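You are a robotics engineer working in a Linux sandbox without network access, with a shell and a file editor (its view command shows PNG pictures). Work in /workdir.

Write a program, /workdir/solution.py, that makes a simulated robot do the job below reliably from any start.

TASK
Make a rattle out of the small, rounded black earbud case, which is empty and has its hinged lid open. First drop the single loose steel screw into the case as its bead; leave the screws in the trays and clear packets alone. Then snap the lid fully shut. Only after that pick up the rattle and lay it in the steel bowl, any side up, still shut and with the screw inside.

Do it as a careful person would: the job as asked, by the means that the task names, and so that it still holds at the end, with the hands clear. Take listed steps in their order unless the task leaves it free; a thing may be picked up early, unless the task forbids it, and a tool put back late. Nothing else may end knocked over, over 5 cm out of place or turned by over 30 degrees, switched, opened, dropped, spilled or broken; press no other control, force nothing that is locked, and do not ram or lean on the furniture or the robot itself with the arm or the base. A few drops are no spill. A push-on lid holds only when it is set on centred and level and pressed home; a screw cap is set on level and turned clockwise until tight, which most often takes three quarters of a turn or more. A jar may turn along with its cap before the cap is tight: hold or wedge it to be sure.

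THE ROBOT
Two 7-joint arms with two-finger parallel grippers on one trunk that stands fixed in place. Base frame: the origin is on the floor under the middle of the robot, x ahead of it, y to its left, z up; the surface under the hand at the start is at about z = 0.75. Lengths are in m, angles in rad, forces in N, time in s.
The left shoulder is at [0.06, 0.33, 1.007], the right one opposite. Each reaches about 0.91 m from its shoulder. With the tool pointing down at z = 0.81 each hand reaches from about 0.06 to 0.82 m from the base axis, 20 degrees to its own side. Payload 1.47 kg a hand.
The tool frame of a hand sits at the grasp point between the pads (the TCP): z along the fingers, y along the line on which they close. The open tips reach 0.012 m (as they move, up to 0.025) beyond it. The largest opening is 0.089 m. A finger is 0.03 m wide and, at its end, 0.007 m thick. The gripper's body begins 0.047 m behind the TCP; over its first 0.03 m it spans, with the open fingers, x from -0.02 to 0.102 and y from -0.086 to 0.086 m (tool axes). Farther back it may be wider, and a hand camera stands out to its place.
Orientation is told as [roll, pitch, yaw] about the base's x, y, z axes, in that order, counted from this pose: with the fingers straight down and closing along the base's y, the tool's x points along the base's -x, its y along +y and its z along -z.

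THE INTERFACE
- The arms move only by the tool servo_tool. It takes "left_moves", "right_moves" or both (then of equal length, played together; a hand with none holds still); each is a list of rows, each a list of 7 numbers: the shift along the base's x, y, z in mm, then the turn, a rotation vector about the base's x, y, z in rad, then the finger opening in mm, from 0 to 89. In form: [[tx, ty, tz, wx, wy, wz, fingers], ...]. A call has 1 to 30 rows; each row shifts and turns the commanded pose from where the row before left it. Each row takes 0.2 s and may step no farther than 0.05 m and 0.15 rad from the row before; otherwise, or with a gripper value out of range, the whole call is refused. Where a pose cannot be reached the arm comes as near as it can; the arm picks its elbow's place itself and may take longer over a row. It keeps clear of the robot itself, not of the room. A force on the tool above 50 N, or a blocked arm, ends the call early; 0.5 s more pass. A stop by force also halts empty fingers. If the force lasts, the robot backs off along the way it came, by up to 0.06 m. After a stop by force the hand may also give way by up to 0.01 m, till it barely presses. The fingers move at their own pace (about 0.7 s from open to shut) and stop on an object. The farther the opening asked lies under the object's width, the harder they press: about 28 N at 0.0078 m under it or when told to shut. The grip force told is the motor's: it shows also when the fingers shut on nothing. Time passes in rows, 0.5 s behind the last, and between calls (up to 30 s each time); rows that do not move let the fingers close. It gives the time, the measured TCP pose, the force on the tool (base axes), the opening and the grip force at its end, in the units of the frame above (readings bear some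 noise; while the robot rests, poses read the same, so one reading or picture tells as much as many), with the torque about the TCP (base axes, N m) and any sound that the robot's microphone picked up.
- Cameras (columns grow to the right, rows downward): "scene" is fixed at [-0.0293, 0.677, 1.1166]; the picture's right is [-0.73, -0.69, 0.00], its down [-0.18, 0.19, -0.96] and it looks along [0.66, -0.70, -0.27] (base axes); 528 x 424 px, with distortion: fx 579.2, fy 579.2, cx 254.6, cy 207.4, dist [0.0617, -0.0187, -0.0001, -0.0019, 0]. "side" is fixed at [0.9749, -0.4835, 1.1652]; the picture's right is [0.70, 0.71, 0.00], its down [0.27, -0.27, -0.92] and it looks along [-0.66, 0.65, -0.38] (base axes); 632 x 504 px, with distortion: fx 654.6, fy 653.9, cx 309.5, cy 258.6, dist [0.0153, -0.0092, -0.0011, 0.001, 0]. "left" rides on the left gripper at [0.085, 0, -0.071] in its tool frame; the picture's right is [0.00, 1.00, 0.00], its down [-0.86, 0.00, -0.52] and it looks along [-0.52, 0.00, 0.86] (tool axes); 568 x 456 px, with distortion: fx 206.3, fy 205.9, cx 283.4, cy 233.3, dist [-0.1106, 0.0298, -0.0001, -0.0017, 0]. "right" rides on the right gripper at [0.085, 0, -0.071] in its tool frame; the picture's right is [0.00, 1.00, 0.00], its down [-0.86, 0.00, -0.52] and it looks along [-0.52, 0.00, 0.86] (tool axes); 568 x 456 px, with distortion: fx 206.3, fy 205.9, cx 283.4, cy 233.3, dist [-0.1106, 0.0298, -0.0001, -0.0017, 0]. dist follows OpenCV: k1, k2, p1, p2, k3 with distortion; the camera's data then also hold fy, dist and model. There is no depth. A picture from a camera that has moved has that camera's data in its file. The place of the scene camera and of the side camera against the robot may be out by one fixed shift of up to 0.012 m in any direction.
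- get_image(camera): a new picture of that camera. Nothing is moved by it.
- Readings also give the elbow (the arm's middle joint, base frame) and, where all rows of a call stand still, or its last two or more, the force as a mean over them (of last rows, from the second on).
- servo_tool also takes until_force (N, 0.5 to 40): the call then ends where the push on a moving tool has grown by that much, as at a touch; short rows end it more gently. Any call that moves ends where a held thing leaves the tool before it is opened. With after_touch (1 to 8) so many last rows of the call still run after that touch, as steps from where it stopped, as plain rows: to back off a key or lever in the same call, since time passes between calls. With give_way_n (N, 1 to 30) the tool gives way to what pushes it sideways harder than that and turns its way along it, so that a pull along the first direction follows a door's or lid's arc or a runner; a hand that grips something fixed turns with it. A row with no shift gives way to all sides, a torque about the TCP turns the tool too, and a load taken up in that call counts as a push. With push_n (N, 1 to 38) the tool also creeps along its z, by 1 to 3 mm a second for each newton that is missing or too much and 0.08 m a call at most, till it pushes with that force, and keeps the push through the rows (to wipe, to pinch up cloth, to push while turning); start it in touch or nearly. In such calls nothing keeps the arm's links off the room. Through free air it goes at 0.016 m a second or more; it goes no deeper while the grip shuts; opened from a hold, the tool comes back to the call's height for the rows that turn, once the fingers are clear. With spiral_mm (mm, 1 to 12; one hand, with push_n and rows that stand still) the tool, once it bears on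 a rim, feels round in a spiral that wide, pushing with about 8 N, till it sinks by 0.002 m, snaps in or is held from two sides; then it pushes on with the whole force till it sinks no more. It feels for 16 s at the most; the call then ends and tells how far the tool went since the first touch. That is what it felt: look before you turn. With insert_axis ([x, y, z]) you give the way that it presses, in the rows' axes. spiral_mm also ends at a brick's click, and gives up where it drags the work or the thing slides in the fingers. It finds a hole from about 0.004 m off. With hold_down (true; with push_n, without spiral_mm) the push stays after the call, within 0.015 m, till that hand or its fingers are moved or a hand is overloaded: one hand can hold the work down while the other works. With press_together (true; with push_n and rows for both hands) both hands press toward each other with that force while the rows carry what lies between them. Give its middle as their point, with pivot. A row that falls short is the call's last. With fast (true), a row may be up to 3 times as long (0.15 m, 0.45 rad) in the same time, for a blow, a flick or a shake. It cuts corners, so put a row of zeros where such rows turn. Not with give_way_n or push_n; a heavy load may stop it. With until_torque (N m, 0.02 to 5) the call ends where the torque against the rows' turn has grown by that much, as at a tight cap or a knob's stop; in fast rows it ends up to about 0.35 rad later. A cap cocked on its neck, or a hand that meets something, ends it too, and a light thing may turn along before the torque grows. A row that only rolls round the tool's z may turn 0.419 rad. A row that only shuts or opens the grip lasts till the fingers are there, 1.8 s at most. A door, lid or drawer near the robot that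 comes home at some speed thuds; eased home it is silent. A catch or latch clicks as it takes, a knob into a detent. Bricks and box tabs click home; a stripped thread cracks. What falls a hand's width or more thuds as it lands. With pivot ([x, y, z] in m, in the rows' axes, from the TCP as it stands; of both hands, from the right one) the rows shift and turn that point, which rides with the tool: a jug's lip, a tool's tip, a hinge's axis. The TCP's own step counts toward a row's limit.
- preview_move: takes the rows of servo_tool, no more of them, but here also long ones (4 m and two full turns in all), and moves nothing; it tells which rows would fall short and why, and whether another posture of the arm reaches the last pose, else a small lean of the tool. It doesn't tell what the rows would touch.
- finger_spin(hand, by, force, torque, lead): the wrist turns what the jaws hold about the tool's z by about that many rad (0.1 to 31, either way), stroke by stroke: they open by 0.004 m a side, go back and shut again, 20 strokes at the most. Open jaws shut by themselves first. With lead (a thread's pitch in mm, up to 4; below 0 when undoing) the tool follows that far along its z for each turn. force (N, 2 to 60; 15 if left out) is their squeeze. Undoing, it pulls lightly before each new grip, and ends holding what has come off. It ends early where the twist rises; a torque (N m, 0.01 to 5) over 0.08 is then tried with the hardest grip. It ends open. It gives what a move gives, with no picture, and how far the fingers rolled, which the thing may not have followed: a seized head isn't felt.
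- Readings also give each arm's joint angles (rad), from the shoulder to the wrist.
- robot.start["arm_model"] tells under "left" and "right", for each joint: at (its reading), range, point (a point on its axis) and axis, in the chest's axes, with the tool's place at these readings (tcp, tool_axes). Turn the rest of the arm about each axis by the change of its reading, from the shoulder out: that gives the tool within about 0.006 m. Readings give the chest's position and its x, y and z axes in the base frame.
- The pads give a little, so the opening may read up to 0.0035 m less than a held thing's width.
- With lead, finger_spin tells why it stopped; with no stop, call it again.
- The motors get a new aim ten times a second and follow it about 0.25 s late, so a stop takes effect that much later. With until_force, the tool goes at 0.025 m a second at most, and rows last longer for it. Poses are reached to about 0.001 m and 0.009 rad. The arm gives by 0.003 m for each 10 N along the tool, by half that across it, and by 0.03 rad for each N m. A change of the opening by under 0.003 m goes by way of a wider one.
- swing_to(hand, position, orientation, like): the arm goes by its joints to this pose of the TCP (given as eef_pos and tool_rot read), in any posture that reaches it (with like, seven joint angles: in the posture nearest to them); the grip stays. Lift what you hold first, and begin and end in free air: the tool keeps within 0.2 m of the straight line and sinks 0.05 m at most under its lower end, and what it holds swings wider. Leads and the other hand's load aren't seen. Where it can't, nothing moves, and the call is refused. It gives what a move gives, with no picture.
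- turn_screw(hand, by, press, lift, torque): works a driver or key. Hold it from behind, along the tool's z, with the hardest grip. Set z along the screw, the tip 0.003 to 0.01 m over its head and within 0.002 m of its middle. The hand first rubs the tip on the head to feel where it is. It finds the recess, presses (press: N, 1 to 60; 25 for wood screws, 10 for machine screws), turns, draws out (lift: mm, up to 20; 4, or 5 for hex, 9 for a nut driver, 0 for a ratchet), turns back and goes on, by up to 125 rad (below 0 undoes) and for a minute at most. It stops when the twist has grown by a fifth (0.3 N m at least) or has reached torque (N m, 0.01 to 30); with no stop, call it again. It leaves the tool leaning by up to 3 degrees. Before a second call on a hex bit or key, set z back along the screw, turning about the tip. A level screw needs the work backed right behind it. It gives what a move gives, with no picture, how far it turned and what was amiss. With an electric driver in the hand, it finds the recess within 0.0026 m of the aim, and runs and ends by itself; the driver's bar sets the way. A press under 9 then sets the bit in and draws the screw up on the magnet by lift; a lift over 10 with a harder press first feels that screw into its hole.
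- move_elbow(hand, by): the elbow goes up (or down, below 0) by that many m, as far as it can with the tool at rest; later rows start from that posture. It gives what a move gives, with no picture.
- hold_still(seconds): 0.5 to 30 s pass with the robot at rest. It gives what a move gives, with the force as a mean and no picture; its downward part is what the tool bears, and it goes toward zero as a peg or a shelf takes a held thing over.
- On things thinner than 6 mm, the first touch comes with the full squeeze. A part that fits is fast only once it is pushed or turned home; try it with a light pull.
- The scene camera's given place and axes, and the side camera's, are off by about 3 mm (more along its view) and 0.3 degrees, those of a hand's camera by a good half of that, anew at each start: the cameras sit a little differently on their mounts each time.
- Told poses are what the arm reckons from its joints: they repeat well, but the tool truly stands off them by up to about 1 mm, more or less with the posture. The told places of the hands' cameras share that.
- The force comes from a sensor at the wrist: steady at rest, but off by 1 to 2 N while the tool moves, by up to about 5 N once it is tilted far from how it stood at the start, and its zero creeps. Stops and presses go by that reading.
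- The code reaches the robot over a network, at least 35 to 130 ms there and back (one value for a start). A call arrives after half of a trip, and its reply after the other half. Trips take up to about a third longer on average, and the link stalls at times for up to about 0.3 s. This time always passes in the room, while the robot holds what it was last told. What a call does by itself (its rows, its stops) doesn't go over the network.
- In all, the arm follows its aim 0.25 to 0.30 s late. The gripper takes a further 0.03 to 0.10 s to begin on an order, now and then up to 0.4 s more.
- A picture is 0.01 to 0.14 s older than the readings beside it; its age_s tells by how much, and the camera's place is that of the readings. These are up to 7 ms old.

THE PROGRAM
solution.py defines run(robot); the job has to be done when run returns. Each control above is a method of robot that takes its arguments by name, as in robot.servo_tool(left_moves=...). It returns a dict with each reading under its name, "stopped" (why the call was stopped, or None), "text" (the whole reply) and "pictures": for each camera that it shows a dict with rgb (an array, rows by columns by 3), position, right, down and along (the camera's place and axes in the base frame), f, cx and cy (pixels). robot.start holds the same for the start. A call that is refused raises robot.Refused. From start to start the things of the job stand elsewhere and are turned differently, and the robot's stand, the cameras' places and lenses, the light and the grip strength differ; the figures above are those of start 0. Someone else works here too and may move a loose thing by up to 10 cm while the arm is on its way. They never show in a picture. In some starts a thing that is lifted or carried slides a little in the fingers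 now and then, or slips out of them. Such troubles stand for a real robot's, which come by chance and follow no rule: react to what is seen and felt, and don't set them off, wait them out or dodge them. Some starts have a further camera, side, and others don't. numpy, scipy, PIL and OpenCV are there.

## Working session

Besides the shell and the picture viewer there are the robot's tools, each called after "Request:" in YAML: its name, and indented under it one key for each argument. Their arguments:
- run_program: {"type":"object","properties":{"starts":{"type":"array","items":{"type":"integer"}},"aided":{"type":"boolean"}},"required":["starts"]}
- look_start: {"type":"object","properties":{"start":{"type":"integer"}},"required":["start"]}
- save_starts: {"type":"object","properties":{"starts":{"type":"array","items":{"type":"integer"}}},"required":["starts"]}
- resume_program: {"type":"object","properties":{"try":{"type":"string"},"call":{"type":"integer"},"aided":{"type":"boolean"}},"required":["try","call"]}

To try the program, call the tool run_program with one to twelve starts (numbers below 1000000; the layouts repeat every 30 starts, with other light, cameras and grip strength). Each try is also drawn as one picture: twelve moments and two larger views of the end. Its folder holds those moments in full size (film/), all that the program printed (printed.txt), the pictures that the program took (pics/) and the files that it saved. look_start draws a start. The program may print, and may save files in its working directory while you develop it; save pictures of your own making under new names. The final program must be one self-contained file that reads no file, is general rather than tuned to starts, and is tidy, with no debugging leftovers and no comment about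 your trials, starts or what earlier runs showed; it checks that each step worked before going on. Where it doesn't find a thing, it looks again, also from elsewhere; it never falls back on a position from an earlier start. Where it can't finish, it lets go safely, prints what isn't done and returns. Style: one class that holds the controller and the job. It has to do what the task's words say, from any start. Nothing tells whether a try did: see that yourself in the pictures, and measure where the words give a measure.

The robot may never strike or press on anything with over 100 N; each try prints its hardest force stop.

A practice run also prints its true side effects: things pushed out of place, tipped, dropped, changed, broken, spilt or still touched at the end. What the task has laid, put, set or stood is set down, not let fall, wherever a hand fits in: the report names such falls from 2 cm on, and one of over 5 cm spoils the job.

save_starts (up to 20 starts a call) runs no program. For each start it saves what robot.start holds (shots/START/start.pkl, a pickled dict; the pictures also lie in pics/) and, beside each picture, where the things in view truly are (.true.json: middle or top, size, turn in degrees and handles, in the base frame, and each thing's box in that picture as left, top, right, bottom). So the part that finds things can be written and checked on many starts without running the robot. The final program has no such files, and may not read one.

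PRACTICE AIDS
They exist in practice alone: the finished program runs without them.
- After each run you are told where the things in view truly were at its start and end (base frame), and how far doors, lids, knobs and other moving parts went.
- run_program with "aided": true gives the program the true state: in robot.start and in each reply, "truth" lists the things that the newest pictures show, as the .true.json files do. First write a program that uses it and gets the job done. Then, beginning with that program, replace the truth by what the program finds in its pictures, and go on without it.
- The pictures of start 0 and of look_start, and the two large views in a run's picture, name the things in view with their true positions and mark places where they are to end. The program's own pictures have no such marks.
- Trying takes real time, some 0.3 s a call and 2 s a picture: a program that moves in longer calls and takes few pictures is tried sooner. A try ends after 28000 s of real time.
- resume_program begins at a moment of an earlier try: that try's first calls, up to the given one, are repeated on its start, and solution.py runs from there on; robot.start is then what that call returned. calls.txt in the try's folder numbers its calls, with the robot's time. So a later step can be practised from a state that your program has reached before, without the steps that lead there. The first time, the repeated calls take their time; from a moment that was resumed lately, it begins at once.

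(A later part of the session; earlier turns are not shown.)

```bash
cd /workdir && wc -l final.py && sed -n 1,330p final.py
```

```text
722 final.py
"""Makes a rattle: drops the loose screw into the earbud case, shuts its lid and lays it in the bowl.

Things are found with the hand cameras. Pictures are resampled into top views, in which the outlines
of the case and the bowl and the bright bar of the screw are matched. Every step begins with a fresh
look from straight above, which also checks the step before it.

Lengths are in m and angles in rad, except where a name or a docstring says mm. The case's own axes
are u, along its hinge, and v, toward its hinge. The fingers always point straight down.
"""
import math
from types import SimpleNamespace

import cv2
import numpy as np
from scipy import ndimage
from scipy.spatial.transform import Rotation

# Heights.
TABLE = 0.75
CASE_TOP = TABLE + 0.017
SHUT_TOP = CASE_TOP + 0.010
OPEN_LID_TOP = CASE_TOP + 0.042
BOWL_RIM = TABLE + 0.046
CARRY_HEIGHT = TABLE + 0.105
SURVEY_HEIGHT = TABLE + 0.18
PARK_HEIGHT = TABLE + 0.25

# The robot.
SIDE = {"left": 1, "right": -1}
SHOULDER = {hand: np.array([0.06, 0.33 * side]) for hand, side in SIDE.items()}
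PARK = {hand: np.array([0.36, 0.42 * side]) for hand, side in SIDE.items()}
REACH = 0.71
EASY_REACH = 0.66
FINGERTIP = 0.025
CAMERA_OFFSET = 0.085
MAX_ROWS = 30

# The wells of the case, from its middle.
WELL_U = 0.0108
WELLS_HALF = np.array([0.0200, 0.0140])

# The two holds on the screw: the turn of the fingers' width against it, and the openings in mm with
# which they come, hold and let go. By its ends it is held more surely, but the hand needs more room.
BY_ENDS = SimpleNamespace(turn=math.pi / 2, wide=27, tight=15, loose=21.5)
BY_SIDES = SimpleNamespace(turn=0.0, wide=20, tight=0, loose=13)

# The scores from which a match is worth a close look, and from which a close look is believed.
LIKELY = {"case": 0.40, "bowl": 0.35, "screw": 2.5}
SURE = {"case": 0.62, "bowl": 0.42, "screw": 5.0}

# What is added to a picture's values before their logarithm is taken, against the grain in the dark.
BLACK_LEVEL = 20

# Where the cameras look from to see the whole bench, and from where they look again, lower down.
SURVEY_SPOTS = [(0.47, 0.17), (0.63, 0.17), (0.63, -0.15), (0.47, -0.15)]
SECOND_SPOTS = [(x, y) for y in (-0.36, -0.18, 0.0, 0.18, 0.36) for x in (0.40, 0.53, 0.66)]

MAX_STEPS = 16


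class RattleJob:
    """The arm controller, the vision and the steps of the job."""

    def __init__(self, robot):
        self.robot = robot
        self.reading = robot.start
        self.hand = None
        self.opening_mm = {hand: robot.start[hand + "_finger_gap"] * 1000 for hand in SIDE}
        self.camera_error = {}
        self.place = {}
        self.empty_case = None
        self.screw_missed = False
        self.screw_inside = False
        self.lid_home = False
        self.in_bowl = False

        body = self.outline(-27.5, 27, 20, 8, 19)
        wells = [self.outline(-18.7, -3, 12.7, 2, 2), self.outline(3, 18.7, 12.7, 2, 2)]
        lid_edge = self.edge_points([(-18, 35.3), (18, 35.3)])
        self.open_shape = [(CASE_TOP, np.vstack([body, *wells])), (OPEN_LID_TOP, lid_edge)]
        lying = [(CASE_TOP + 0.002, self.outline(-28, 28, 21, 8, 20))]
        self.shut_shapes = [lying, [(TABLE + 0.030, self.side_outline(27.5))], [(TABLE + 0.040, self.side_outline(21))]]
        self.bowl_shape = [(BOWL_RIM, self.outline(-59.5, 59.5, 59.5, 59.5, 59.5))]

    # ------------------------------------------------------------------ the job

    def run(self):
        try:
            self.prepare_arms()
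            self.survey()
            self.work()
        except (RuntimeError, self.robot.Refused) as trouble:
            print(f"Stopped: {trouble}.")
        try:
            self.clear_hands()
        except (RuntimeError, self.robot.Refused) as trouble:
            print(f"The hands could not be cleared: {trouble}.")
        steps = {"the screw is not in the case": self.screw_inside,
                 "the lid is not shut": self.lid_home,
                 "the rattle is not in the bowl": self.in_bowl}
        undone = [text for text, done in steps.items() if not done]
        print(f"Not done: {'; '.join(undone)}." if undone else "The rattle lies shut in the bowl.")

    def work(self):
        """Looks at the case and takes the step that its state calls for, until the job is done."""
        for _ in range(MAX_STEPS):
            case = self.find("case")
            if case.open and self.lid_home:
                self.screw_inside = self.lid_home = False
            if not self.screw_inside:
                self.load_screw(case)
            elif not self.lid_home:
                self.shut_lid(case)
            elif self.lies_in_bowl(case):
                self.in_bowl = True
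                return
            else:
                self.carry_rattle()
        raise RuntimeError("too many steps had to be repeated")

    def load_screw(self, case):
        """Unless the screw is seen inside, takes it from the bench or the rim and drops it into a well."""
        if not case.open:
            raise RuntimeError("the case is shut without the screw")
        screw = self.screw_on_case(case)
        if screw is None:
            self.empty_case = case
            screw = self.find_for_trip("screw", case.xy)
        elif screw.inside:
            self.screw_inside = True
            return
        way_out = self.way_out(screw) if self.screw_missed and screw.ground == TABLE else None
        self.screw_missed = False
        if way_out is not None:
            self.slide_screw(screw, way_out)
            return
        relay = self.relay_spot(screw.xy, case.xy)
        hold = self.hold_for(screw, case)
        if not self.pick_screw(screw, hold):
            print("The screw did not come up with the fingers.")
            self.screw_missed = True
        elif relay is not None:
            self.put_down("screw", relay)
        else:
            self.drop_screw(hold)

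    def slide_screw(self, screw, direction):
        """Slides the screw a little way under the shut fingertips, to where the fingers fit round it."""
        start = screw.xy + 0.004 * self.heading(direction)
        self.move(start, CARRY_HEIGHT, self.yaw_along(start, direction + math.pi / 2), opening_mm=0)
        self.move(start, TABLE + FINGERTIP + 0.04)
        touched = self.touch_down(start, TABLE + FINGERTIP + 0.005, force=1.5)
        self.move(start + 0.022 * self.heading(direction), touched - 0.0005, step=0.004)
        self.let_go("screw", 0)

    def hold_for(self, screw, case):
        """The hold by the ends, unless the other one keeps the knuckles better off the lid and the bowl."""
        obstacles = [(case.xy + 0.030 * self.heading(case.turn + math.pi / 2), 0.025)]
        if "bowl" in self.place:
            obstacles.append((self.place["bowl"], 0.055))

        def room(hold):
            knuckle = 0.030 * self.heading(screw.turn + hold.turn + math.pi / 2)
            return min(np.linalg.norm(screw.xy + side * knuckle - xy) - radius
                       for side in (-1, 1) for xy, radius in obstacles)

        return BY_ENDS if room(BY_ENDS) > min(0.012, room(BY_SIDES)) else BY_SIDES

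    def pick_screw(self, screw, hold):
        self.move(screw.xy, CARRY_HEIGHT, self.yaw_along(screw.xy, screw.turn + hold.turn), hold.wide)
        self.move(screw.xy, screw.ground + FINGERTIP + 0.04)
        touched = self.touch_down(screw.xy, screw.ground + FINGERTIP, force=2)
        self.move(screw.xy, touched - 0.0015)
        self.grip(hold.tight)
        self.rise()
        return self.holding()

    def drop_screw(self, hold):
        """Lets the screw go just over the well at the case's flat end, a little off from the lid."""
        case = self.find_in_passing("case")
        if case is not None and case.open and self.reaches(self.hand, case.xy):
            self.empty_case = case
            well = case.xy - WELL_U * self.heading(case.turn) - 0.0025 * self.heading(case.turn + math.pi / 2)
            self.move(well, CARRY_HEIGHT, self.yaw_along(well, case.turn + math.pi / 2 + hold.turn))
            if self.holding():
                self.move(well, CASE_TOP + FINGERTIP + 0.020)
                self.move(well, CASE_TOP + FINGERTIP + 0.006, step=0.004, until_force=2)
                self.let_go("screw", hold.loose)
                return
        self.abandon_carry("screw")

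    def shut_lid(self, case):
        """Sweeps the lid over from behind with shut fingers, then feels that it lies flat."""
        v = self.heading(case.turn + math.pi / 2)
        level = CASE_TOP + FINGERTIP
        behind = case.xy + 0.055 * v
        self.move(behind, CARRY_HEIGHT, self.yaw_along(case.xy, case.turn), opening_mm=0)
        self.move(behind, level + 0.030, step=0.005, until_force=3)
        for ahead, height in ((0.010, 0.030), (0.002, 0.028), (-0.002, 0.020)):
            self.move(case.xy + ahead * v, level + height, step=0.005)
        touched = self.touch_down(case.xy - 0.002 * v, SHUT_TOP + FINGERTIP, force=2.5)
        self.lid_home = abs(touched - SHUT_TOP - FINGERTIP) < 0.005
        self.rise()

    def carry_rattle(self):
        """Takes the shut case across its width and lays it on the bottom of the bowl."""
        bowl = self.find("bowl")
        case = self.find_for_trip("case", bowl.xy)
        if case.open:
            return
        relay = self.relay_spot(case.xy, bowl.xy)
        if not self.pick_case(case):
            print("The case did not come up with the fingers.")
        elif relay is not None:
            self.put_down("case", relay)
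        else:
            self.lay_in_bowl()

    def pick_case(self, case):
        middle = case.xy - 0.002 * self.heading(case.turn)
        height = TABLE + FINGERTIP + 0.004
        self.move(middle, CARRY_HEIGHT, self.yaw_along(middle, case.turn), opening_mm=66)
        self.move(middle, height + 0.035)
        if not self.move(middle, height, step=0.005, until_force=4):
            if self.position()[2] > height + 0.013:
                self.rise()
                return False
            self.move(middle, self.position()[2] + 0.002)
        self.grip(0)
        self.rise()
        return self.holding()

    def lay_in_bowl(self):
        bowl = self.find_in_passing("bowl")
        if bowl is not None and self.reaches(self.hand, bowl.xy):
            self.move(bowl.xy, CARRY_HEIGHT)
            if self.holding():
                self.move(bowl.xy, BOWL_RIM + FINGERTIP + 0.015)
                self.touch_down(bowl.xy, TABLE + FINGERTIP + 0.010, force=2.5)
                self.let_go("case")
                return
        self.abandon_carry("case")

    def lies_in_bowl(self, case):
        bowls = self.detect("bowl", case.picture, case.xy, 0.035)
        return bool(bowls) and bowls[0].score > SURE["bowl"]

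    def put_down(self, thing, xy):
        """Sets what the hand holds down on the bench."""
        self.move(xy, CARRY_HEIGHT)
        if self.holding():
            self.touch_down(xy, TABLE + FINGERTIP, force=2)
        self.let_go(thing)

    def let_go(self, thing, opening_mm=None):
        self.place[thing] = self.position()[:2]
        self.grip(self.gap() * 1000 + 8 if opening_mm is None else opening_mm)
        self.rise()

    def abandon_carry(self, thing):
        """Notes where the thing slipped out; if it is still held, sets it down where it came from."""
        if self.holding():
            self.put_down(thing, self.place[thing])
        else:
            print(f"The {thing} slipped out of the fingers.")
            self.place[thing] = self.position()[:2]

    def relay_spot(self, start, goal):
        """None if the hand reaches the goal; else the barest spot on the way that both hands reach."""
        if self.reaches(self.hand, goal):
            return None
        way = [xy for xy in np.linspace(start, goal, 40)
               if all(self.reaches(hand, xy, REACH - 0.02) for hand in SIDE)]
        if not way:
            raise RuntimeError("the things lie too far apart to be reached")
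        picture = self.look(way[len(way) // 2], height=SURVEY_HEIGHT)
        self.move(self.position()[:2], CARRY_HEIGHT)
        return min(way, key=lambda xy: self.top_view(picture, xy, TABLE, 0.045, 0.002)[0].std((0, 1)).sum())

    # ---------------------------------------------------------------- searching

    def survey(self):
        """Looks over the whole bench and keeps the likeliest place of each thing."""
        best = dict(LIKELY)
        for spot in map(np.array, SURVEY_SPOTS):
            self.use(self.nearer_hand(spot))
            picture = self.look(spot, height=SURVEY_HEIGHT)
            for thing in best:
                for guess in self.guesses(thing, picture, spot)[:1]:
                    if guess.score > best[thing]:
                        best[thing], self.place[thing] = guess.score, guess.xy

    def find(self, thing):
        """Sights a thing from straight above: at its last place, else around that, else anywhere."""
        views = [(spot, SURVEY_HEIGHT) for spot in SURVEY_SPOTS]
        again = [(spot, CARRY_HEIGHT + 0.02) for spot in SECOND_SPOTS]
        if thing in self.place:
            last = self.place[thing]
            found = self.examine(thing, last)
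            if found:
                return found
            for group in (views, again):
                group.sort(key=lambda view: np.linalg.norm(view[0] - last))
            views.insert(0, (last, SURVEY_HEIGHT - 0.02))
        for group in (views, again):
            tried = []
            for spot, height in group:
                if not self.use_hand_at(spot):
                    continue
                for guess in self.guesses(thing, self.look(spot, height=height), spot):
                    if all(np.linalg.norm(guess.xy - xy) > 0.015 for xy in tried):
                        tried.append(guess.xy)
                        found = self.examine(thing, guess.xy)
                        if found:
                            return found
        raise RuntimeError(f"the {thing} was not found")

    def find_for_trip(self, thing, goal):
        """Sights a thing with the hand that is best placed to take it to the goal."""
        found = self.find(thing)
        able = [hand for hand in SIDE if self.reaches(hand, found.xy)]
        if not able:
            raise RuntimeError(f"the {thing} is out of reach")
        stretch = {hand: max(np.linalg.norm(xy - SHOULDER[hand]) for xy in (found.xy, goal)) for hand in able}
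        best = min(able, key=stretch.get)
        if best != self.hand and stretch.get(self.hand, math.inf) > EASY_REACH:
            self.use(best)
            found = self.find(thing)
        return found
```

```bash
cd /workdir && sed -n 330,722p final.py
```

```text
    def find_in_passing(self, thing):
        """Sights the goal of a carry on the way to it; None if it is gone or the load is lost."""
        last = self.place[thing]
        x, y = self.position()[:2] - last
        yaw = self.yaw_near(last, math.atan2(y, x))
        for spot in (last + 0.07 * back * self.heading(yaw) for back in (0, -1, 1)):
            for _ in range(3):
                picture = self.look(spot, yaw)
                if not self.holding():
                    return None
                found = self.sighting(thing, picture, spot)
                if found and np.linalg.norm(found.xy - spot) < 0.015:
                    self.place[thing] = found.xy
                    return found
                guesses = [found] if found else self.guesses(thing, picture, spot)
                if not guesses or np.linalg.norm(guesses[0].xy - last) > 0.13:
                    break
                spot = guesses[0].xy
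        return None

    def examine(self, thing, xy):
        """Centres a camera over what seems to be the thing; None if that is something else."""
        if not self.use_hand_at(xy):
            return None
        for _ in range(4):
            found = self.sighting(thing, self.look(xy), xy)
            if found is None:
                return None
            centred = np.linalg.norm(found.xy - xy) < 0.010
            xy = found.xy
            if centred and self.hand not in self.camera_error:
                found = self.calibrate(thing, found)
            if centred and found:
                self.place[thing] = found.xy
                return found
        return None

    def calibrate(self, thing, first):
        """Measures the hand camera's offset, which turns with the tool, by a second, turned look."""
        yaw = first.picture["yaw"] + math.radians(105) * SIDE[self.hand]
        second = self.sighting(thing, self.look(first.xy, yaw), first.xy)
        if second is None:
            return None
        turned = np.exp(1j * first.picture["yaw"]) - np.exp(1j * second.picture["yaw"])
        error = complex(*(first.xy - second.xy)) / turned
        if abs(error) > 0.006:
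            return None
        self.camera_error[self.hand] = error
        return self.sighting(thing, self.corrected(first.picture), first.xy)

    def look(self, xy, yaw=None, height=CARRY_HEIGHT):
        """Takes a picture with the working hand's camera straight above a spot."""
        if yaw is None:
            yaw = self.bearing(xy) + math.pi
        self.move(xy + CAMERA_OFFSET * self.heading(yaw), height, yaw)
        picture = dict(self.robot.get_image(camera=self.hand)["pictures"][self.hand])
        picture["yaw"] = self.reading[self.hand + "_tool_rot"][2]
        return self.corrected(picture)

    def corrected(self, picture):
        error = self.camera_error.get(self.hand, 0j) * np.exp(1j * picture["yaw"])
        return dict(picture, position=np.array(picture["position"]) - [error.real, error.imag, 0])

    # ------------------------------------------------------------------- vision

    def guesses(self, thing, picture, centre):
        """The few places in a whole picture where the thing may be, the likeliest first."""
        kept = []
        for guess in self.detect(thing, picture, np.asarray(centre), (0.2, 0.3)):
            if guess.score > LIKELY[thing] and all(np.linalg.norm(guess.xy - other.xy) > 0.015 for other in kept):
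                kept.append(guess)
        return kept[:3]

    def sighting(self, thing, picture, centre):
        """The thing's exact pose, if a close picture shows it near the given centre."""
        found = self.detect(thing, picture, centre, 0.04)
        if not found:
            return None
        best = found[0]
        if thing == "screw":
            best = self.find_screws(picture, best.xy, 0.004, 0.0005, 5)[0]
            best.ground = TABLE
        elif thing == "case":
            opened = self.refine(picture, self.open_shape, best.xy)
            shut = (self.refine(picture, shape, found[0].xy) for shape in self.shut_shapes)
            best = opened if opened.score > SURE["case"] else max(shut, key=lambda match: match.score)
            best.open = best is opened
        best.picture = picture
        return best if best.score > SURE[thing] else None

    def detect(self, thing, picture, centre, half):
        """Rough poses of the thing within half of the centre, the best match first."""
        if thing == "screw":
            found = self.find_screws(picture, centre, half, 0.001, 10)
            return [guess for guess in found if np.linalg.norm(guess.xy - self.place.get("case", 0)) > 0.023]
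        if thing == "bowl":
            return self.find_shapes(picture, self.bowl_shape, centre, half, 0.001, [0.0])
        turns = np.radians(np.arange(0, 360, 7.5))
        shapes = [self.open_shape[:1]] + (self.shut_shapes if self.screw_inside else [])
        found = [guess for shape in shapes for guess in self.find_shapes(picture, shape, centre, half, 0.00125, turns)]
        return sorted((guess for guess in found if self.is_black(picture, guess)), key=lambda guess: -guess.score)

    def is_black(self, picture, guess):
        view = self.top_view(picture, guess.xy, SHUT_TOP, (0.019, 0.011), 0.001, guess.turn)[0]
        return np.exp(np.percentile(view.max(2), 25)) - BLACK_LEVEL < 115

    def refine(self, picture, shape, xy):
        best = SimpleNamespace(xy=xy, turn=0.0, score=0.0)
        for half, step, degrees in ((0.012, 0.001, range(0, 360, 6)), (0.003, 0.0005, range(-6, 7))):
            found = self.find_shapes(picture, shape, best.xy, half, step, best.turn + np.radians(degrees))
            best = found[0] if found else best
        return best

    def screw_on_case(self, case):
        """The screw, if it was let go there and lies in or on the case: what is brighter than before."""
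        empty = self.empty_case
        miss = np.linalg.norm(self.place["screw"] - empty.xy) if empty else math.inf
        if miss > 0.05:
            return None
        case = self.sighting("case", self.look(case.xy, self.yaw_near(case.xy, empty.picture["yaw"])), case.xy) or case
        step, half = 0.0004, np.array([0.028, 0.021])
        now, before = (self.top_view(seen.picture, seen.xy, CASE_TOP, half, step, seen.turn)[0][..., 2].copy()
                       for seen in (case, empty))
        before = self.aligned(before, now)
        gain = now - cv2.dilate(before, np.ones((3, 3), np.uint8)) - np.median(now - before)
        edge = self.outline(-26, 25, 19, 8, 19)[:, 0]
        top = cv2.fillPoly(np.zeros(gain.shape, np.uint8), [np.int32((np.c_[edge.real, edge.imag] + half) / step)], 1)
        labels, count = ndimage.label(gain * top > 0.25)
        if count == 0:
            return None
        brightest = 1 + np.argmax(ndimage.sum(gain ** 2, labels, range(1, count + 1)))
        points = np.argwhere(labels == brightest)[:, ::-1] * step - half
        inside = bool(np.all(abs(points) < WELLS_HALF))
        if len(points) * step ** 2 < (8e-6 if inside and miss < 0.015 else 25e-6):
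            return None
        u, v = points.mean(0)
        axis = np.linalg.svd(points - (u, v), full_matrices=False)[2][0]
        return SimpleNamespace(xy=case.xy + u * self.heading(case.turn) + v * self.heading(case.turn + math.pi / 2),
                               turn=case.turn + math.atan2(axis[1], axis[0]), ground=CASE_TOP, inside=inside)

    def way_out(self, screw):
        """The direction away from what lies close to the screw; None if the ground is plain all round."""
        view = self.top_view(screw.picture, screw.xy, TABLE, 0.028, 0.001)[0]
        y, x = np.mgrid[-28:29, -28:29]
        ring = (np.hypot(x, y) > 11) & (np.hypot(x, y) < 28)
        odd = ring & (np.linalg.norm(view - np.median(view[ring], 0), axis=2) > 0.6)
        return math.atan2(-y[odd].sum(), -x[odd].sum()) if odd.sum() > 0.03 * ring.sum() else None

    @staticmethod
    def aligned(view, target):
        """A view, shifted and turned by the little that makes it cover the target."""
        warp = np.eye(2, 3, dtype=np.float32)
        try:
            warp = cv2.findTransformECC(target, view, warp.copy(), cv2.MOTION_EUCLIDEAN, (3, 30, 1e-4), None, 5)[1]
        except cv2.error:
            return view
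        return cv2.warpAffine(view, warp, view.shape[::-1], flags=cv2.INTER_LINEAR | cv2.WARP_INVERSE_MAP,
                              borderMode=cv2.BORDER_REPLICATE)

    def find_screws(self, picture, centre, half, step, degrees):
        """Bars of a screw's size that are brighter or less brown than all around them, on a plain ground."""
        mm = 0.001 / step
        margin = round(30 * mm)
        view, seen = self.top_view(picture, centre, TABLE + 0.003, np.add(half, margin * step), step)
        steely = 3 * view[..., 2] - 2 * view[..., 0]
        soft = cv2.GaussianBlur(steely, (0, 0), 0.8 * mm)
        y, x = np.mgrid[-margin:margin + 1, -margin:margin + 1] / mm
        near = np.s_[margin // 2:-(margin // 2), margin // 2:-(margin // 2)]
        turns, contrasts = np.radians(np.arange(0, 180, degrees)), []
        for turn in turns:
            along = (x * math.cos(turn) + y * math.sin(turn))[near]
            across = (y * math.cos(turn) - x * math.sin(turn))[near]
            ring = abs(np.hypot(np.maximum(abs(along) - 8.5, 0), across) - 5.5) < 0.7 / mm
            around = cv2.dilate(soft, np.uint8(ring))
            kernels = [np.exp(-((along - offset) / 2.8) ** 4 - across ** 2) for offset in (-6, 0, 6)]
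            thirds = [cv2.filter2D(steely, -1, kernel / kernel.sum()) - around for kernel in kernels]
            least = np.min(thirds, 0)
            contrasts.append(np.minimum((least + np.mean(thirds, 0)) / 2, 3 * least))
        levels = np.uint8(np.clip((soft - 2) * 60, 0, 255))
        detail = cv2.absdiff(levels, cv2.medianBlur(levels, 2 * round(6 * mm) + 1)) / 60
        ground = (np.hypot(x, y) > 12) & (np.hypot(x, y) < 28)
        roughness = cv2.filter2D(detail, -1, ground / ground.sum())
        seen = cv2.erode(np.uint8(seen), np.ones((round(18 * mm),) * 2, np.uint8))
        scores = np.array(contrasts) * seen / (roughness + 0.02)
        return self.peaks(scores[:, margin:-margin, margin:-margin], turns, centre, step)

    def find_shapes(self, picture, shape, centre, half, step, turns):
        """Poses at which the picture's edges run along a shape: a list of (height, edge points)."""
        margin = round(max(abs(edge[:, 0]).max() for _, edge in shape) / step) + 1
        count = sum(len(edge) for _, edge in shape)
        scores = 0
        for height, edge in shape:
            view, seen = self.top_view(picture, centre, height, np.add(half, margin * step), step)
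            field = self.edge_field(view, step) * seen[..., None]
            layers = []
            for turn in turns:
                cells = np.round(edge[:, 0] * np.exp(1j * turn) / step) + margin * (1 + 1j)
                kernel = np.zeros((2 * margin + 1,) * 2, complex)
                np.add.at(kernel, (cells.imag.astype(int), cells.real.astype(int)), edge[:, 1] * np.exp(2j * turn))
                kernel = np.float32(np.dstack([kernel.real, kernel.imag])) / count
                layers.append(cv2.matchTemplate(field, kernel, cv2.TM_CCORR))
            scores = scores + np.array(layers)
        return self.peaks(scores, turns, centre, step)

    @staticmethod
    def peaks(scores, turns, centre, step):
        """The best separate poses in a stack of score maps, one map for each turn."""
        best = scores.max(0)
        cells = np.argwhere(best == ndimage.maximum_filter(best, 2 * round(0.015 / step) + 1))
        cells = cells[np.argsort(-best[tuple(cells.T)])[:5]]
        middle = (np.array(best.shape) - 1) / 2
        return [SimpleNamespace(xy=centre + step * (cell - middle)[::-1], score=float(best[tuple(cell)]),
                                turn=float(turns[scores[:, cell[0], cell[1]].argmax()])) for cell in cells]

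    @staticmethod
    def edge_field(view, step):
        """Edge normals as vectors of twice their angle, of length near 1 where the edge is distinct."""
        smooth = cv2.GaussianBlur(view, (0, 0), max(0.6, 0.0006 / step))
        slope = (cv2.Sobel(smooth, -1, 1, 0) + 1j * cv2.Sobel(smooth, -1, 0, 1)) * (0.001 / step / 8)
        field = (slope ** 2).mean(2)
        field /= abs(field) + 0.025 ** 2
        return cv2.GaussianBlur(np.float32(np.dstack([field.real, field.imag])), (0, 0), 0.8)

    @classmethod
    def top_view(cls, picture, centre, height, half, step, turn=0.0):
        """A picture's log brightness resampled on a level grid, and the cells that it shows."""
        columns, rows = np.round(np.broadcast_to(half, 2) / step).astype(int)
        v, u = np.mgrid[-rows:rows + 1, -columns:columns + 1] * step
        xy = centre + u[..., None] * cls.heading(turn) + v[..., None] * cls.heading(turn + math.pi / 2)
        rays = np.dstack([xy, np.full_like(u, height)]) - picture["position"]
        depth = np.maximum(rays @ picture["along"], 0.001)
        a, b = rays @ picture["right"] / depth, rays @ picture["down"] / depth
        k1, k2, p1, p2, k3 = picture["dist"]
        r2 = np.minimum(a * a + b * b, 9.0)
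        radial = 1 + r2 * (k1 + r2 * (k2 + r2 * k3))
        column = picture["cx"] + picture["f"] * (a * radial + 2 * p1 * a * b + p2 * (r2 + 2 * a * a))
        row = picture["cy"] + picture["fy"] * (b * radial + p1 * (r2 + 2 * b * b) + 2 * p2 * a * b)
        rgb = np.float32(picture["rgb"])
        view = cv2.remap(rgb, np.float32(column), np.float32(row), cv2.INTER_CUBIC, borderMode=cv2.BORDER_REPLICATE)
        clear_of_fingers = b < 0.07
        seen = (column > 1) & (column < rgb.shape[1] - 2) & (row > 1) & clear_of_fingers
        return np.log(np.maximum(view, 0) + BLACK_LEVEL), seen

    @classmethod
    def outline(cls, u_low, u_high, half_v, radius_low, radius_high):
        """The edge points of a rounded rectangle, given in mm with a corner radius for each end."""
        corners = [(u_high - radius_high, half_v - radius_high, radius_high),
                   (u_low + radius_low, half_v - radius_low, radius_low),
                   (u_low + radius_low, radius_low - half_v, radius_low),
                   (u_high - radius_high, radius_high - half_v, radius_high)]
        path = [(u, v) + radius * cls.heading(angle) for quarter, (u, v, radius) in enumerate(corners)
                for angle in np.linspace(quarter, quarter + 1, 9) * math.pi / 2]
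        return cls.edge_points(path + path[:1])

    @classmethod
    def side_outline(cls, half_length):
        """The edge points of the shut case when it stands on a side: its outline and the lid's seam."""
        seam = [cls.edge_points([(3 - half_length, v), (half_length - 3, v)]) for v in (-1.5, -3.5)]
        return np.vstack([cls.outline(-half_length, half_length, 13.5, 4, 4), *seam])

    @staticmethod
    def edge_points(path_mm):
        """Even points along a path: rows of their place and their squared normal, as complex numbers."""
        corners = np.array(path_mm) @ [1, 1j]
        lengths = np.r_[0, np.cumsum(abs(np.diff(corners)))]
        points = np.interp(np.arange(0, lengths[-1], 0.5), lengths, corners)
        tangents = np.diff(points)
        return np.c_[(points[1:] + points[:-1]) / 2000, -(tangents / abs(tangents)) ** 2]

    # ------------------------------------------------------------------- motion

    def prepare_arms(self):
        """Parks both arms with the elbow up and the wrist in the middle of its range."""
        for hand, side in SIDE.items():
            self.hand = hand
            bearing = self.bearing(PARK[hand])
            self.reading = self.robot.swing_to(
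                hand=hand, position=[*map(float, PARK[hand]), PARK_HEIGHT],
                orientation=[0.0, 0.0, math.remainder(bearing + math.pi, math.tau)],
                like=[-side * bearing, 0.0, 0.0, 2.0, 0.0, 1.3, 0.0])
            self.grip(0)
        self.hand = None

    def use(self, hand):
        """Makes this the working hand; the other one is parked out of its way."""
        if self.hand not in (None, hand):
            self.park()
        self.hand = hand

    def use_hand_at(self, xy):
        """Keeps the working hand if it reaches the spot, else changes; False if neither can look there."""
        if not self.reaches(self.hand, xy):
            self.use(self.nearer_hand(xy))
        return self.reaches(self.hand, xy, REACH + CAMERA_OFFSET)

    def park(self):
        self.move(self.position()[:2], max(self.position()[2], SURVEY_HEIGHT - 0.03))
        self.move(PARK[self.hand], PARK_HEIGHT, self.bearing(PARK[self.hand]) + math.pi)

    def clear_hands(self):
        if self.hand is None:
            return
        if self.holding():
            thing = "case" if self.screw_inside else "screw"
            self.rise()
            self.put_down(thing, self.place[thing])
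        self.park()

    def move(self, xy, height, yaw=None, opening_mm=None, step=0.035, **guard):
        """Moves the working hand in a straight line; False if a stop ended the move early."""
        if opening_mm is not None:
            self.opening_mm[self.hand] = opening_mm
        while True:
            start = self.position()
            roll, pitch, start_yaw = self.reading[self.hand + "_tool_rot"]
            shift = np.array([*xy, height]) - start
            turn = 0.0
            if yaw is not None:
                turn = self.unwound(xy, yaw) - self.unwound(start[:2], start_yaw)
            count = max(1, math.ceil(np.linalg.norm(shift) / step), math.ceil(abs(turn) / 0.13))
            rows = np.tile([*shift / count * 1000, 0, 0, turn / count, self.opening_mm[self.hand]],
                           (min(count, MAX_ROWS), 1))
            lean = Rotation.from_euler("z", start_yaw).apply([roll, pitch, 0])
            rows[0, 3:5] = np.clip(-lean[:2], -0.04, 0.04)
            self.reading = self.robot.servo_tool(**{self.hand + "_moves": rows.tolist()}, **guard)
            if self.reading["stopped"]:
                return False
            if count <= MAX_ROWS or np.linalg.norm(self.position() - start) < 0.001:
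                return True

    def touch_down(self, xy, expected, force):
        """Sinks until the hand or its load touches, and gives the height; an early touch is felt twice."""
        for _ in range(2):
            self.move(xy, expected - 0.010, step=0.003, until_force=force)
            if self.position()[2] < expected + 0.005:
                break
        return self.position()[2]

    def rise(self):
        xy = self.position()[:2]
        if not self.move(xy, CARRY_HEIGHT, step=0.015):
            self.move(xy, CARRY_HEIGHT)

    def grip(self, opening_mm):
        self.opening_mm[self.hand] = opening_mm
        row = [0.0] * 6 + [float(opening_mm)]
        self.reading = self.robot.servo_tool(**{self.hand + "_moves": [row]})

    def holding(self):
        lost = "left the tool" in (self.reading["stopped"] or "")
        return self.gap() * 1000 > self.opening_mm[self.hand] + 1 and not lost

    def gap(self):
        return self.reading[self.hand + "_finger_gap"]

    def position(self):
        return np.array(self.reading[self.hand + "_eef_pos"])

    def bearing(self, xy):
        """The direction from the working hand's shoulder to a spot."""
        x, y = xy - SHOULDER[self.hand]
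        return math.atan2(y, x)

    def unwound(self, xy, yaw):
        """A yaw, counted the way the wrist turns: within one turn from the bearing."""
        return self.bearing(xy) + (yaw - self.bearing(xy)) % math.tau

    def yaw_along(self, xy, axis):
        """Of the two yaws that set the fingers' width along an axis, the easier one for the wrist."""
        easiest = self.bearing(xy) + math.pi
        return easiest + math.remainder(axis - easiest, math.pi)

    def yaw_near(self, xy, wish):
        """The yaw nearest to the wished one that keeps the wrist well within its range."""
        easiest = self.bearing(xy) + math.pi
        return easiest + float(np.clip(math.remainder(wish - easiest, math.tau), -1.9, 1.9))

    @staticmethod
    def reaches(hand, xy, reach=REACH):
        return np.linalg.norm(xy - SHOULDER[hand]) <= reach

    @staticmethod
    def nearer_hand(xy):
        return "left" if xy[1] > 0 else "right"

    @staticmethod
    def heading(angle):
        return np.array([math.cos(angle), math.sin(angle)])


def run(robot):
    RattleJob(robot).run()
```

```bash
cd /workdir && cat dev/build.sh dev/hook.py dev/x5.py dev/x9.py dev/x6.py dev/x7.py; cat dev/summ.py
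```

```text
#!/bin/sh
cd /workdir; cat final.py dev/hook.py "$@" > solution.py; python -m py_compile solution.py && echo built


# ---- dev hooks
import pickle as _pk, time as _time, builtins as _b
_log=open('log.txt','w'); _L=[]
def _p(*a): _b.print(*a,file=_log,flush=True)
def print(*a): _b.print(*a); _p('PRINT',*a)
_N={'case':'earbud case','screw':'screw','bowl':'steel bowl'}
class _Proxy:
    def __init__(s,r): s._r=r; s.start=r.start; s.Refused=r.Refused; s.n=0; s.T={}; s.job=None; s._u(r.start)
    def _u(s,r):
        for t in r.get('truth',[]) or []: s.T[t['name']]=t
    def __getattr__(s,name):
        f=getattr(s._r,name)
        def call(**k):
            r=f(**k); s.n+=1; s._u(r); h=s.job.hand
            import inspect
            who='>'.join(x.function for x in inspect.stack(0)[1:5][::-1] if x.function not in('run','w','work'))
            if name=='get_image':
                _L.append(dict(tag=who,cam=k['camera'],n=s.n,T={q:s.T[q] for q in s.T if q in(*_N.values(),'earbud case lid')})); _pk.dump(_L,open('log.pkl','wb')); _p(s.n,'PIC',who)
            elif h+'_eef_pos' in r:
                extra=[l[:110] for l in r['text'].split('\n') if not l.startswith(('clock','left_','right_','chest','left joints','right joints','truth'))]
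                _p(s.n,'%.1f'%r['clock'],h[0],who,r[h+'_eef_pos'],r[h+'_tool_rot'],'F',r[h+'_wrist_force'],'gap',r[h+'_finger_gap'],'J',np.round(r[h+'_joint angles'],1).tolist(),extra or '')
            return r
        return call
class _Dev(RattleJob):
    def sighting(s,thing,picture,centre):
        f=super().sighting(thing,picture,centre); t=s.robot.T.get(_N[thing])
        if f is None: _p('   SIGHT',thing,None,np.round(centre,3),t and t['centre'])
        else: _p('   SIGHT',thing,np.round(f.xy,4),'%.0f'%math.degrees(f.turn),'score %.2f'%f.score,getattr(f,'open',''),*(['ERR',np.round(1000*(f.xy-t['centre'][:2]),1),'%.0f'%((math.degrees(f.turn)-t['yaw']+90)%180-90)] if t else []))
        return f
    def guesses(s,thing,picture,centre):
        g=super().guesses(thing,picture,centre); t=s.robot.T.get(_N[thing])
        _p('   GUESS',thing,[(np.round(q.xy,3).tolist(),round(q.score,2)) for q in g],t and t['centre']); return g
    def screw_on_case(s,case):
        f=super().screw_on_case(case); t=s.robot.T.get('screw'); _p('   ONCASE',f,t and t['centre'],s.camera_error); return f
_JOB=_Dev
def run(robot):
    r=_Proxy(robot); r.job=_JOB(r); r.job.run()
class _X(_Dev):
    def hold_for(s,screw,case):
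        h=super().hold_for(screw,case); _p('PRINT hold',h.wide); return h
    def screw_on_case(s,case):
        f=super().screw_on_case(case); T=s.robot.T
        if f is not None:
            c=T['earbud case']; a=math.radians(c['yaw']); d=np.array(T['screw']['centre'][:2])-c['centre'][:2]
            _p('PRINT in u%.0f v%.0f z%.3f y%.0f'%(1000*d@s.heading(a),1000*d@s.heading(a+math.pi/2),T['screw']['centre'][2],c['yaw']))
        return f
_JOB=_X
import random
MAX_STEPS=26
class _X(_Dev):
    todo=None
    def drop_screw(s,hold):
        T=s.robot.T; c=np.array(T['earbud case']['centre'][:2]); a=math.radians(T['earbud case']['yaw']); u,v=s.heading(a),s.heading(a+math.pi/2)
        if s.todo is None:
            random.seed(int(s.position()[0]*1e5)); s.todo=[(-43,-82),(-25,-85),(-25,-50),(-10,-34),(-42,0)]
        if not s.todo: return super().drop_screw(hold)
        q=s.todo.pop(0); xy=c+0.001*(q[0]*u+q[1]*v)
        s.move(xy,CARRY_HEIGHT,s.yaw_along(xy,random.uniform(0,3.14))); s.move(xy,CASE_TOP+FINGERTIP+0.006,step=0.01,until_force=2)
        s.let_go('screw',hold.loose); s.robot.get_image(camera='scene'); t=T['screw']; d=t['centre'][:2]-c
        _p('RES',q,'uv %.0f %.0f'%(1000*d@u,1000*d@v),t['centre'],'rel yaw %.0f'%((t['yaw']-math.degrees(a))%180))
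    def slide_screw(s,screw,direction):
        a=np.array(s.robot.T['screw']['centre']); super().slide_screw(screw,direction); s.robot.get_image(camera='scene')
        _p('RES slide %.0f'%math.degrees(direction),np.round(1000*(s.robot.T['screw']['centre']-a)))
    def shut_lid(s,case): raise RuntimeError('dev end')
_JOB=_X
import random
MAX_STEPS=40
class _X(_Dev):
    left=7
    def find_in_passing(s,thing,yaw):
        if thing!='bowl' or s.left==0: return super().find_in_passing(thing,yaw)
        T=s.robot.T
        if not hasattr(s,'home'): s.home=s.position()[:2]; random.seed(int(s.home[0]*1e5)+int(s.place['bowl'][1]*1e3))
        s.left-=1; b=s.place['bowl']; d=(b-s.home)/np.linalg.norm(b-s.home); n=np.linalg.norm(b-s.home)
        f=[n-0.055,n-0.075,n*0.5,n*0.3,0.05,0.02,0.0][s.left]
        xy=s.home+d*f
        s.move(xy,CARRY_HEIGHT,s.reading[s.hand+'_tool_rot'][2]+random.uniform(-.5,.5))
        t=random.uniform(0,0.7); a=random.uniform(0,6.28)
        s.reading=s.robot.servo_tool(**{s.hand+'_moves':[[0,0,0,t/5*math.cos(a),t/5*math.sin(a),0,0]]*5})
        s.grip(55)
        s.reading=s.robot.servo_tool(**{s.hand+'_moves':[[0,0,0,-t/5*math.cos(a),-t/5*math.sin(a),0,55]]*5})
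        s.grip(0); s.robot.get_image(camera='scene'); c=T['earbud case']
        _p('PRINT DROP %d t%.0f'%(s.left,math.degrees(t))); _p('RES',s.left,'tilted %.0f'%math.degrees(t),'fell by',np.round(1000*(c['centre'][:2]-xy)),c,'lid',T['earbud case lid']['now'],T['steel bowl']['centre'])
        return None
_JOB=_X
import random
MAX_STEPS=40
class _X(_Dev):
    left=6
    def find_in_passing(s,thing,yaw=None):
        if thing!='case' or s.left==0: return super().find_in_passing(thing,yaw)
        T=s.robot.T; c=np.array(T['earbud case']['centre'][:2]); a=math.radians(T['earbud case']['yaw'])
        if s.left==6: s.home=s.position()[:2]; random.seed(int(s.home[0]*1e5))
        s.left-=1
        look=c+0.085*s.heading(s.bearing(c)+math.pi); u,v=s.heading(a),s.heading(a+math.pi/2)
        xy=[c+random.uniform(-.02,.02)*u+random.uniform(-.02,.02)*v, c-0.04*v-0.01*u,(look+c)/2,look,(look+s.home)/2,s.home][s.left]
        s.move(xy,CARRY_HEIGHT,s.reading[s.hand+'_tool_rot'][2]+random.uniform(-.5,.5))
        o=s.opening_mm[s.hand]; s.grip(26); s.grip(o); s.reading=s.robot.hold_still(seconds=1.0); s.robot.get_image(camera='scene'); t=T['screw']; d=t['centre'][:2]-c
        _p('RES',s.left,'fell by',np.round(1000*(t['centre'][:2]-xy)),'uv %.0f %.0f'%(1000*d@u,1000*d@v),t['centre'],t['yaw'],t.get('tilt'))
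        return None
    def shut_lid(s,case): raise RuntimeError('dev end')
_JOB=_X
import sys,glob,re,os
for d in sorted(glob.glob('/workdir/runs/'+sys.argv[1]),key=lambda s:(s.split('_')[0],int(s.split('start')[-1].split('_')[0]))):
    if not os.path.exists(d+'/log.txt'): continue
    L=open(d+'/log.txt').read().split('\n')
    sc={'case':[],'screw':[],'bowl':[]}; err=[]; notes=[]
    for l in L:
        m=re.match(r'\s+SIGHT (\w+) .*score ([\d.]+)',l)
        if m: sc[m[1]].append(float(m[2]))
        m=re.search(r'ERR \[\s*(\S+)\s+(\S+?)\s*\]',l)
        if m: err.append(max(abs(float(m[1])),abs(float(m[2]))))
        m=re.match(r'\s+SIGHT (\w+) None',l)
        if m: notes.append('no-'+m[1])
        if l.startswith('PRINT'): notes.append(l[6:40])
        if 'left the tool' in l: notes.append('SLIP@'+l.split()[0]+' '+l.split()[3])
        elif 'reach' in l.split("[")[-1] or 'blocked' in l: notes.append('SHORT@'+l.split()[0])
    print(os.path.basename(d),'calls',max(int(l.split()[0]) for l in L if l[:1].isdigit()),' '.join('%s %.2f'%(k,min(v)) for k,v in sc.items() if v),'err %.1f'%max(err or [0]),'click' if any('click' in l for l in L) else 'NOCLICK',notes)
```

```bash
cd /workdir && ls runs | tail -8; for d in runs/018_*; do echo == $d; grep -E "RES|slide_screw>touch_down|pick_screw>touch_down|PRINT" $d/log.txt | cut -c1-150 | sed -e 's/load_screw>//' | awk '{ if ($1=="RES"||$1=="PRINT") print; else print $1,$4,$5,$6,$7 }' | tail -42; done | head -150
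```

```text
016_start4
017_start0
017_start13
017_start22
017_start7
018_start0
018_start13
018_start7
== runs/018_start0
23 pick_screw>touch_down>move [0.532, 0.0336, 0.7754]
RES (-43, -82) uv -40 -81 [0.515, -0.151, 0.752] rel yaw 118
38 pick_screw>touch_down>move [0.5151, -0.151, 0.7777]
RES (-25, -85) uv -23 -85 [0.525, -0.165, 0.752] rel yaw 144
53 pick_screw>touch_down>move [0.5238, -0.1633, 0.7779]
PRINT The screw did not come up with the fingers.
63 slide_screw>slide_screw>touch_down>move [0.519, -0.1672, 0.7796]
RES slide -171 [-10.  -2.   0.]
76 pick_screw>touch_down>move [0.5131, -0.1681, 0.7775]
RES (-25, -50) uv -24 -51 [0.548, -0.135, 0.755] rel yaw 111
91 pick_screw>touch_down>move [0.5469, -0.1348, 0.7783]
RES (-10, -34) uv -8 -33 [0.573, -0.133, 0.754] rel yaw 146
108 pick_screw>touch_down>move [0.5743, -0.1325, 0.7928]
109 pick_screw>touch_down>move [0.5732, -0.1314, 0.7929]
PRINT The screw did not come up with the fingers.
121 slide_screw>slide_screw>touch_down>move [0.5694, -0.1353, 0.7839]
RES slide -142 [ 0.  0. -1.]
134 pick_screw>touch_down>move [0.5734, -0.133, 0.7928]
135 pick_screw>touch_down>move [0.5732, -0.1333, 0.7927]
PRINT The screw did not come up with the fingers.
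147 slide_screw>slide_screw>touch_down>move [0.5693, -0.1348, 0.7836]
RES slide -153 [-1.  0.  0.]
204 pick_screw>touch_down>move [0.5728, -0.1338, 0.793]
205 pick_screw>touch_down>move [0.573, -0.1341, 0.7928]
PRINT The screw did not come up with the fingers.
221 slide_screw>slide_screw>touch_down>move [0.5672, -0.1336, 0.7835]
RES slide -163 [-15.  -9.   0.]
234 pick_screw>touch_down>move [0.557, -0.1419, 0.7923]
235 pick_screw>touch_down>move [0.5573, -0.1417, 0.7923]
PRINT The screw did not come up with the fingers.
289 slide_screw>slide_screw>touch_down>move [0.5539, -0.1458, 0.7843]
RES slide -133 [ -9. -10.   1.]
PRINT Stopped: the screw was not found.
PRINT Not done: the screw is not in the case; the lid is not shut; the rattle is not in the bowl.
== runs/018_start13
RES slide -171 [1. 0. 0.]
62 pick_screw>touch_down>move [0.411, -0.2029, 0.7772]
PRINT The screw did not come up with the fingers.
75 pick_screw>touch_down>move [0.4031, -0.2121, 0.7748]
RES (-25, -85) uv -24 -87 [0.424, -0.217, 0.752] rel yaw 146
90 pick_screw>touch_down>move [0.4241, -0.2156, 0.7777]
PRINT The screw did not come up with the fingers.
100 slide_screw>slide_screw>touch_down>move [0.4193, -0.2183, 0.779]
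RES slide -173 [-8. -2.  0.]
113 pick_screw>touch_down>move [0.4145, -0.2196, 0.7774]
PRINT The screw did not come up with the fingers.
123 slide_screw>slide_screw>touch_down>move [0.4112, -0.222, 0.7792]
RES slide -171 [-3. -2.  0.]
136 pick_screw>touch_down>move [0.411, -0.2231, 0.7746]
RES (-25, -50) uv -26 -52 [0.445, -0.187, 0.755] rel yaw 106
151 pick_screw>touch_down>move [0.4458, -0.1857, 0.7775]
RES (-10, -34) uv -10 -35 [0.468, -0.185, 0.754] rel yaw 132
168 pick_screw>touch_down>move [0.4677, -0.1849, 0.792]
169 pick_screw>touch_down>move [0.468, -0.1853, 0.7919]
PRINT The screw did not come up with the fingers.
181 slide_screw>slide_screw>touch_down>move [0.4652, -0.1874, 0.7782]
RES slide -143 [ 0. -3.  0.]
194 pick_screw>touch_down>move [0.4695, -0.1875, 0.7917]
195 pick_screw>touch_down>move [0.4694, -0.1878, 0.7917]
PRINT The screw did not come up with the fingers.
207 slide_screw>slide_screw>touch_down>move [0.4655, -0.1902, 0.779]
RES slide -147 [0. 1. 0.]
220 pick_screw>touch_down>move [0.4678, -0.187, 0.7918]
221 pick_screw>touch_down>move [0.468, -0.1869, 0.7917]
PRINT The screw did not come up with the fingers.
233 slide_screw>slide_screw>touch_down>move [0.4647, -0.1889, 0.7762]
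RES slide -157 [-1. -6.  0.]
246 pick_screw>touch_down>move [0.468, -0.1924, 0.7915]
247 pick_screw>touch_down>move [0.4678, -0.1923, 0.7915]
PRINT The screw did not come up with the fingers.
259 slide_screw>slide_screw>touch_down>move [0.464, -0.1948, 0.783]
RES slide -150 [-12. -11.   0.]
318 pick_screw>touch_down>move [0.4548, -0.2023, 0.7918]
319 pick_screw>touch_down>move [0.4552, -0.2028, 0.7918]
PRINT The screw did not come up with the fingers.
PRINT Stopped: the screw was not found.
PRINT Not done: the screw is not in the case; the lid is not shut; the rattle is not in the bowl.
== runs/018_start7
RES (-43, -82) uv -42 -79 [0.415, -0.147, 0.752] rel yaw 62
38 pick_screw>touch_down>move [0.4151, -0.1477, 0.7776]
PRINT The screw did not come up with the fingers.
48 slide_screw>slide_screw>touch_down>move [0.4117, -0.1474, 0.779]
RES slide -170 [-5. -2.  0.]
61 pick_screw>touch_down>move [0.4097, -0.1477, 0.7777]
PRINT The screw did not come up with the fingers.
71 slide_screw>slide_screw>touch_down>move [0.4053, -0.1502, 0.7792]
RES slide -171 [0. 0. 0.]
84 pick_screw>touch_down>move [0.4082, -0.1492, 0.7776]
RES (-25, -85) uv -30 -90 [0.416, -0.164, 0.752] rel yaw 161
99 pick_screw>touch_down>move [0.4164, -0.1625, 0.7773]
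RES (-25, -50) uv -24 -50 [0.447, -0.136, 0.755] rel yaw 134
114 pick_screw>touch_down>move [0.446, -0.1354, 0.7779]
RES (-10, -34) uv -11 -31 [0.471, -0.131, 0.754] rel yaw 52
131 pick_screw>touch_down>move [0.4707, -0.1307, 0.792]
132 pick_screw>touch_down>move [0.4698, -0.1306, 0.7921]
PRINT The screw did not come up with the fingers.
144 slide_screw>slide_screw>touch_down>move [0.4659, -0.1359, 0.7827]
RES slide -139 [0. 0. 0.]
157 pick_screw>touch_down>move [0.4695, -0.1318, 0.7921]
158 pick_screw>touch_down>move [0.4695, -0.1318, 0.7921]
PRINT The screw did not come up with the fingers.
170 slide_screw>slide_screw>touch_down>move [0.462, -0.1358, 0.7849]
RES slide -140 [0. 0. 0.]
183 pick_screw>touch_down>move [0.4671, -0.1333, 0.7923]
184 pick_screw>touch_down>move [0.4668, -0.1334, 0.7923]
PRINT The screw did not come up with the fingers.
196 slide_screw>slide_screw>touch_down>move [0.4637, -0.1361, 0.7835]
RES slide -134 [0. 0. 0.]
209 pick_screw>touch_down>move [0.4655, -0.1337, 0.7915]
210 pick_screw>touch_down>move [0.4653, -0.1338, 0.7919]
PRINT The screw did not come up with the fingers.
222 slide_screw>slide_screw>touch_down>move [0.4624, -0.1363, 0.7835]
RES slide -134 [-1. -1.  0.]
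235 pick_screw>touch_down>move [0.4658, -0.134, 0.7924]
236 pick_screw>touch_down>move [0.466, -0.1345, 0.7924]
PRINT The screw did not come up with the fingers.
248 slide_screw>slide_screw>touch_down>move [0.4641, -0.1374, 0.7834]
RES slide -136 [-12. -12.   1.]
PRINT Stopped: the screw was not found.
PRINT Not done: the screw is not in the case; the lid is not shut; the rattle is not in the bowl.
```

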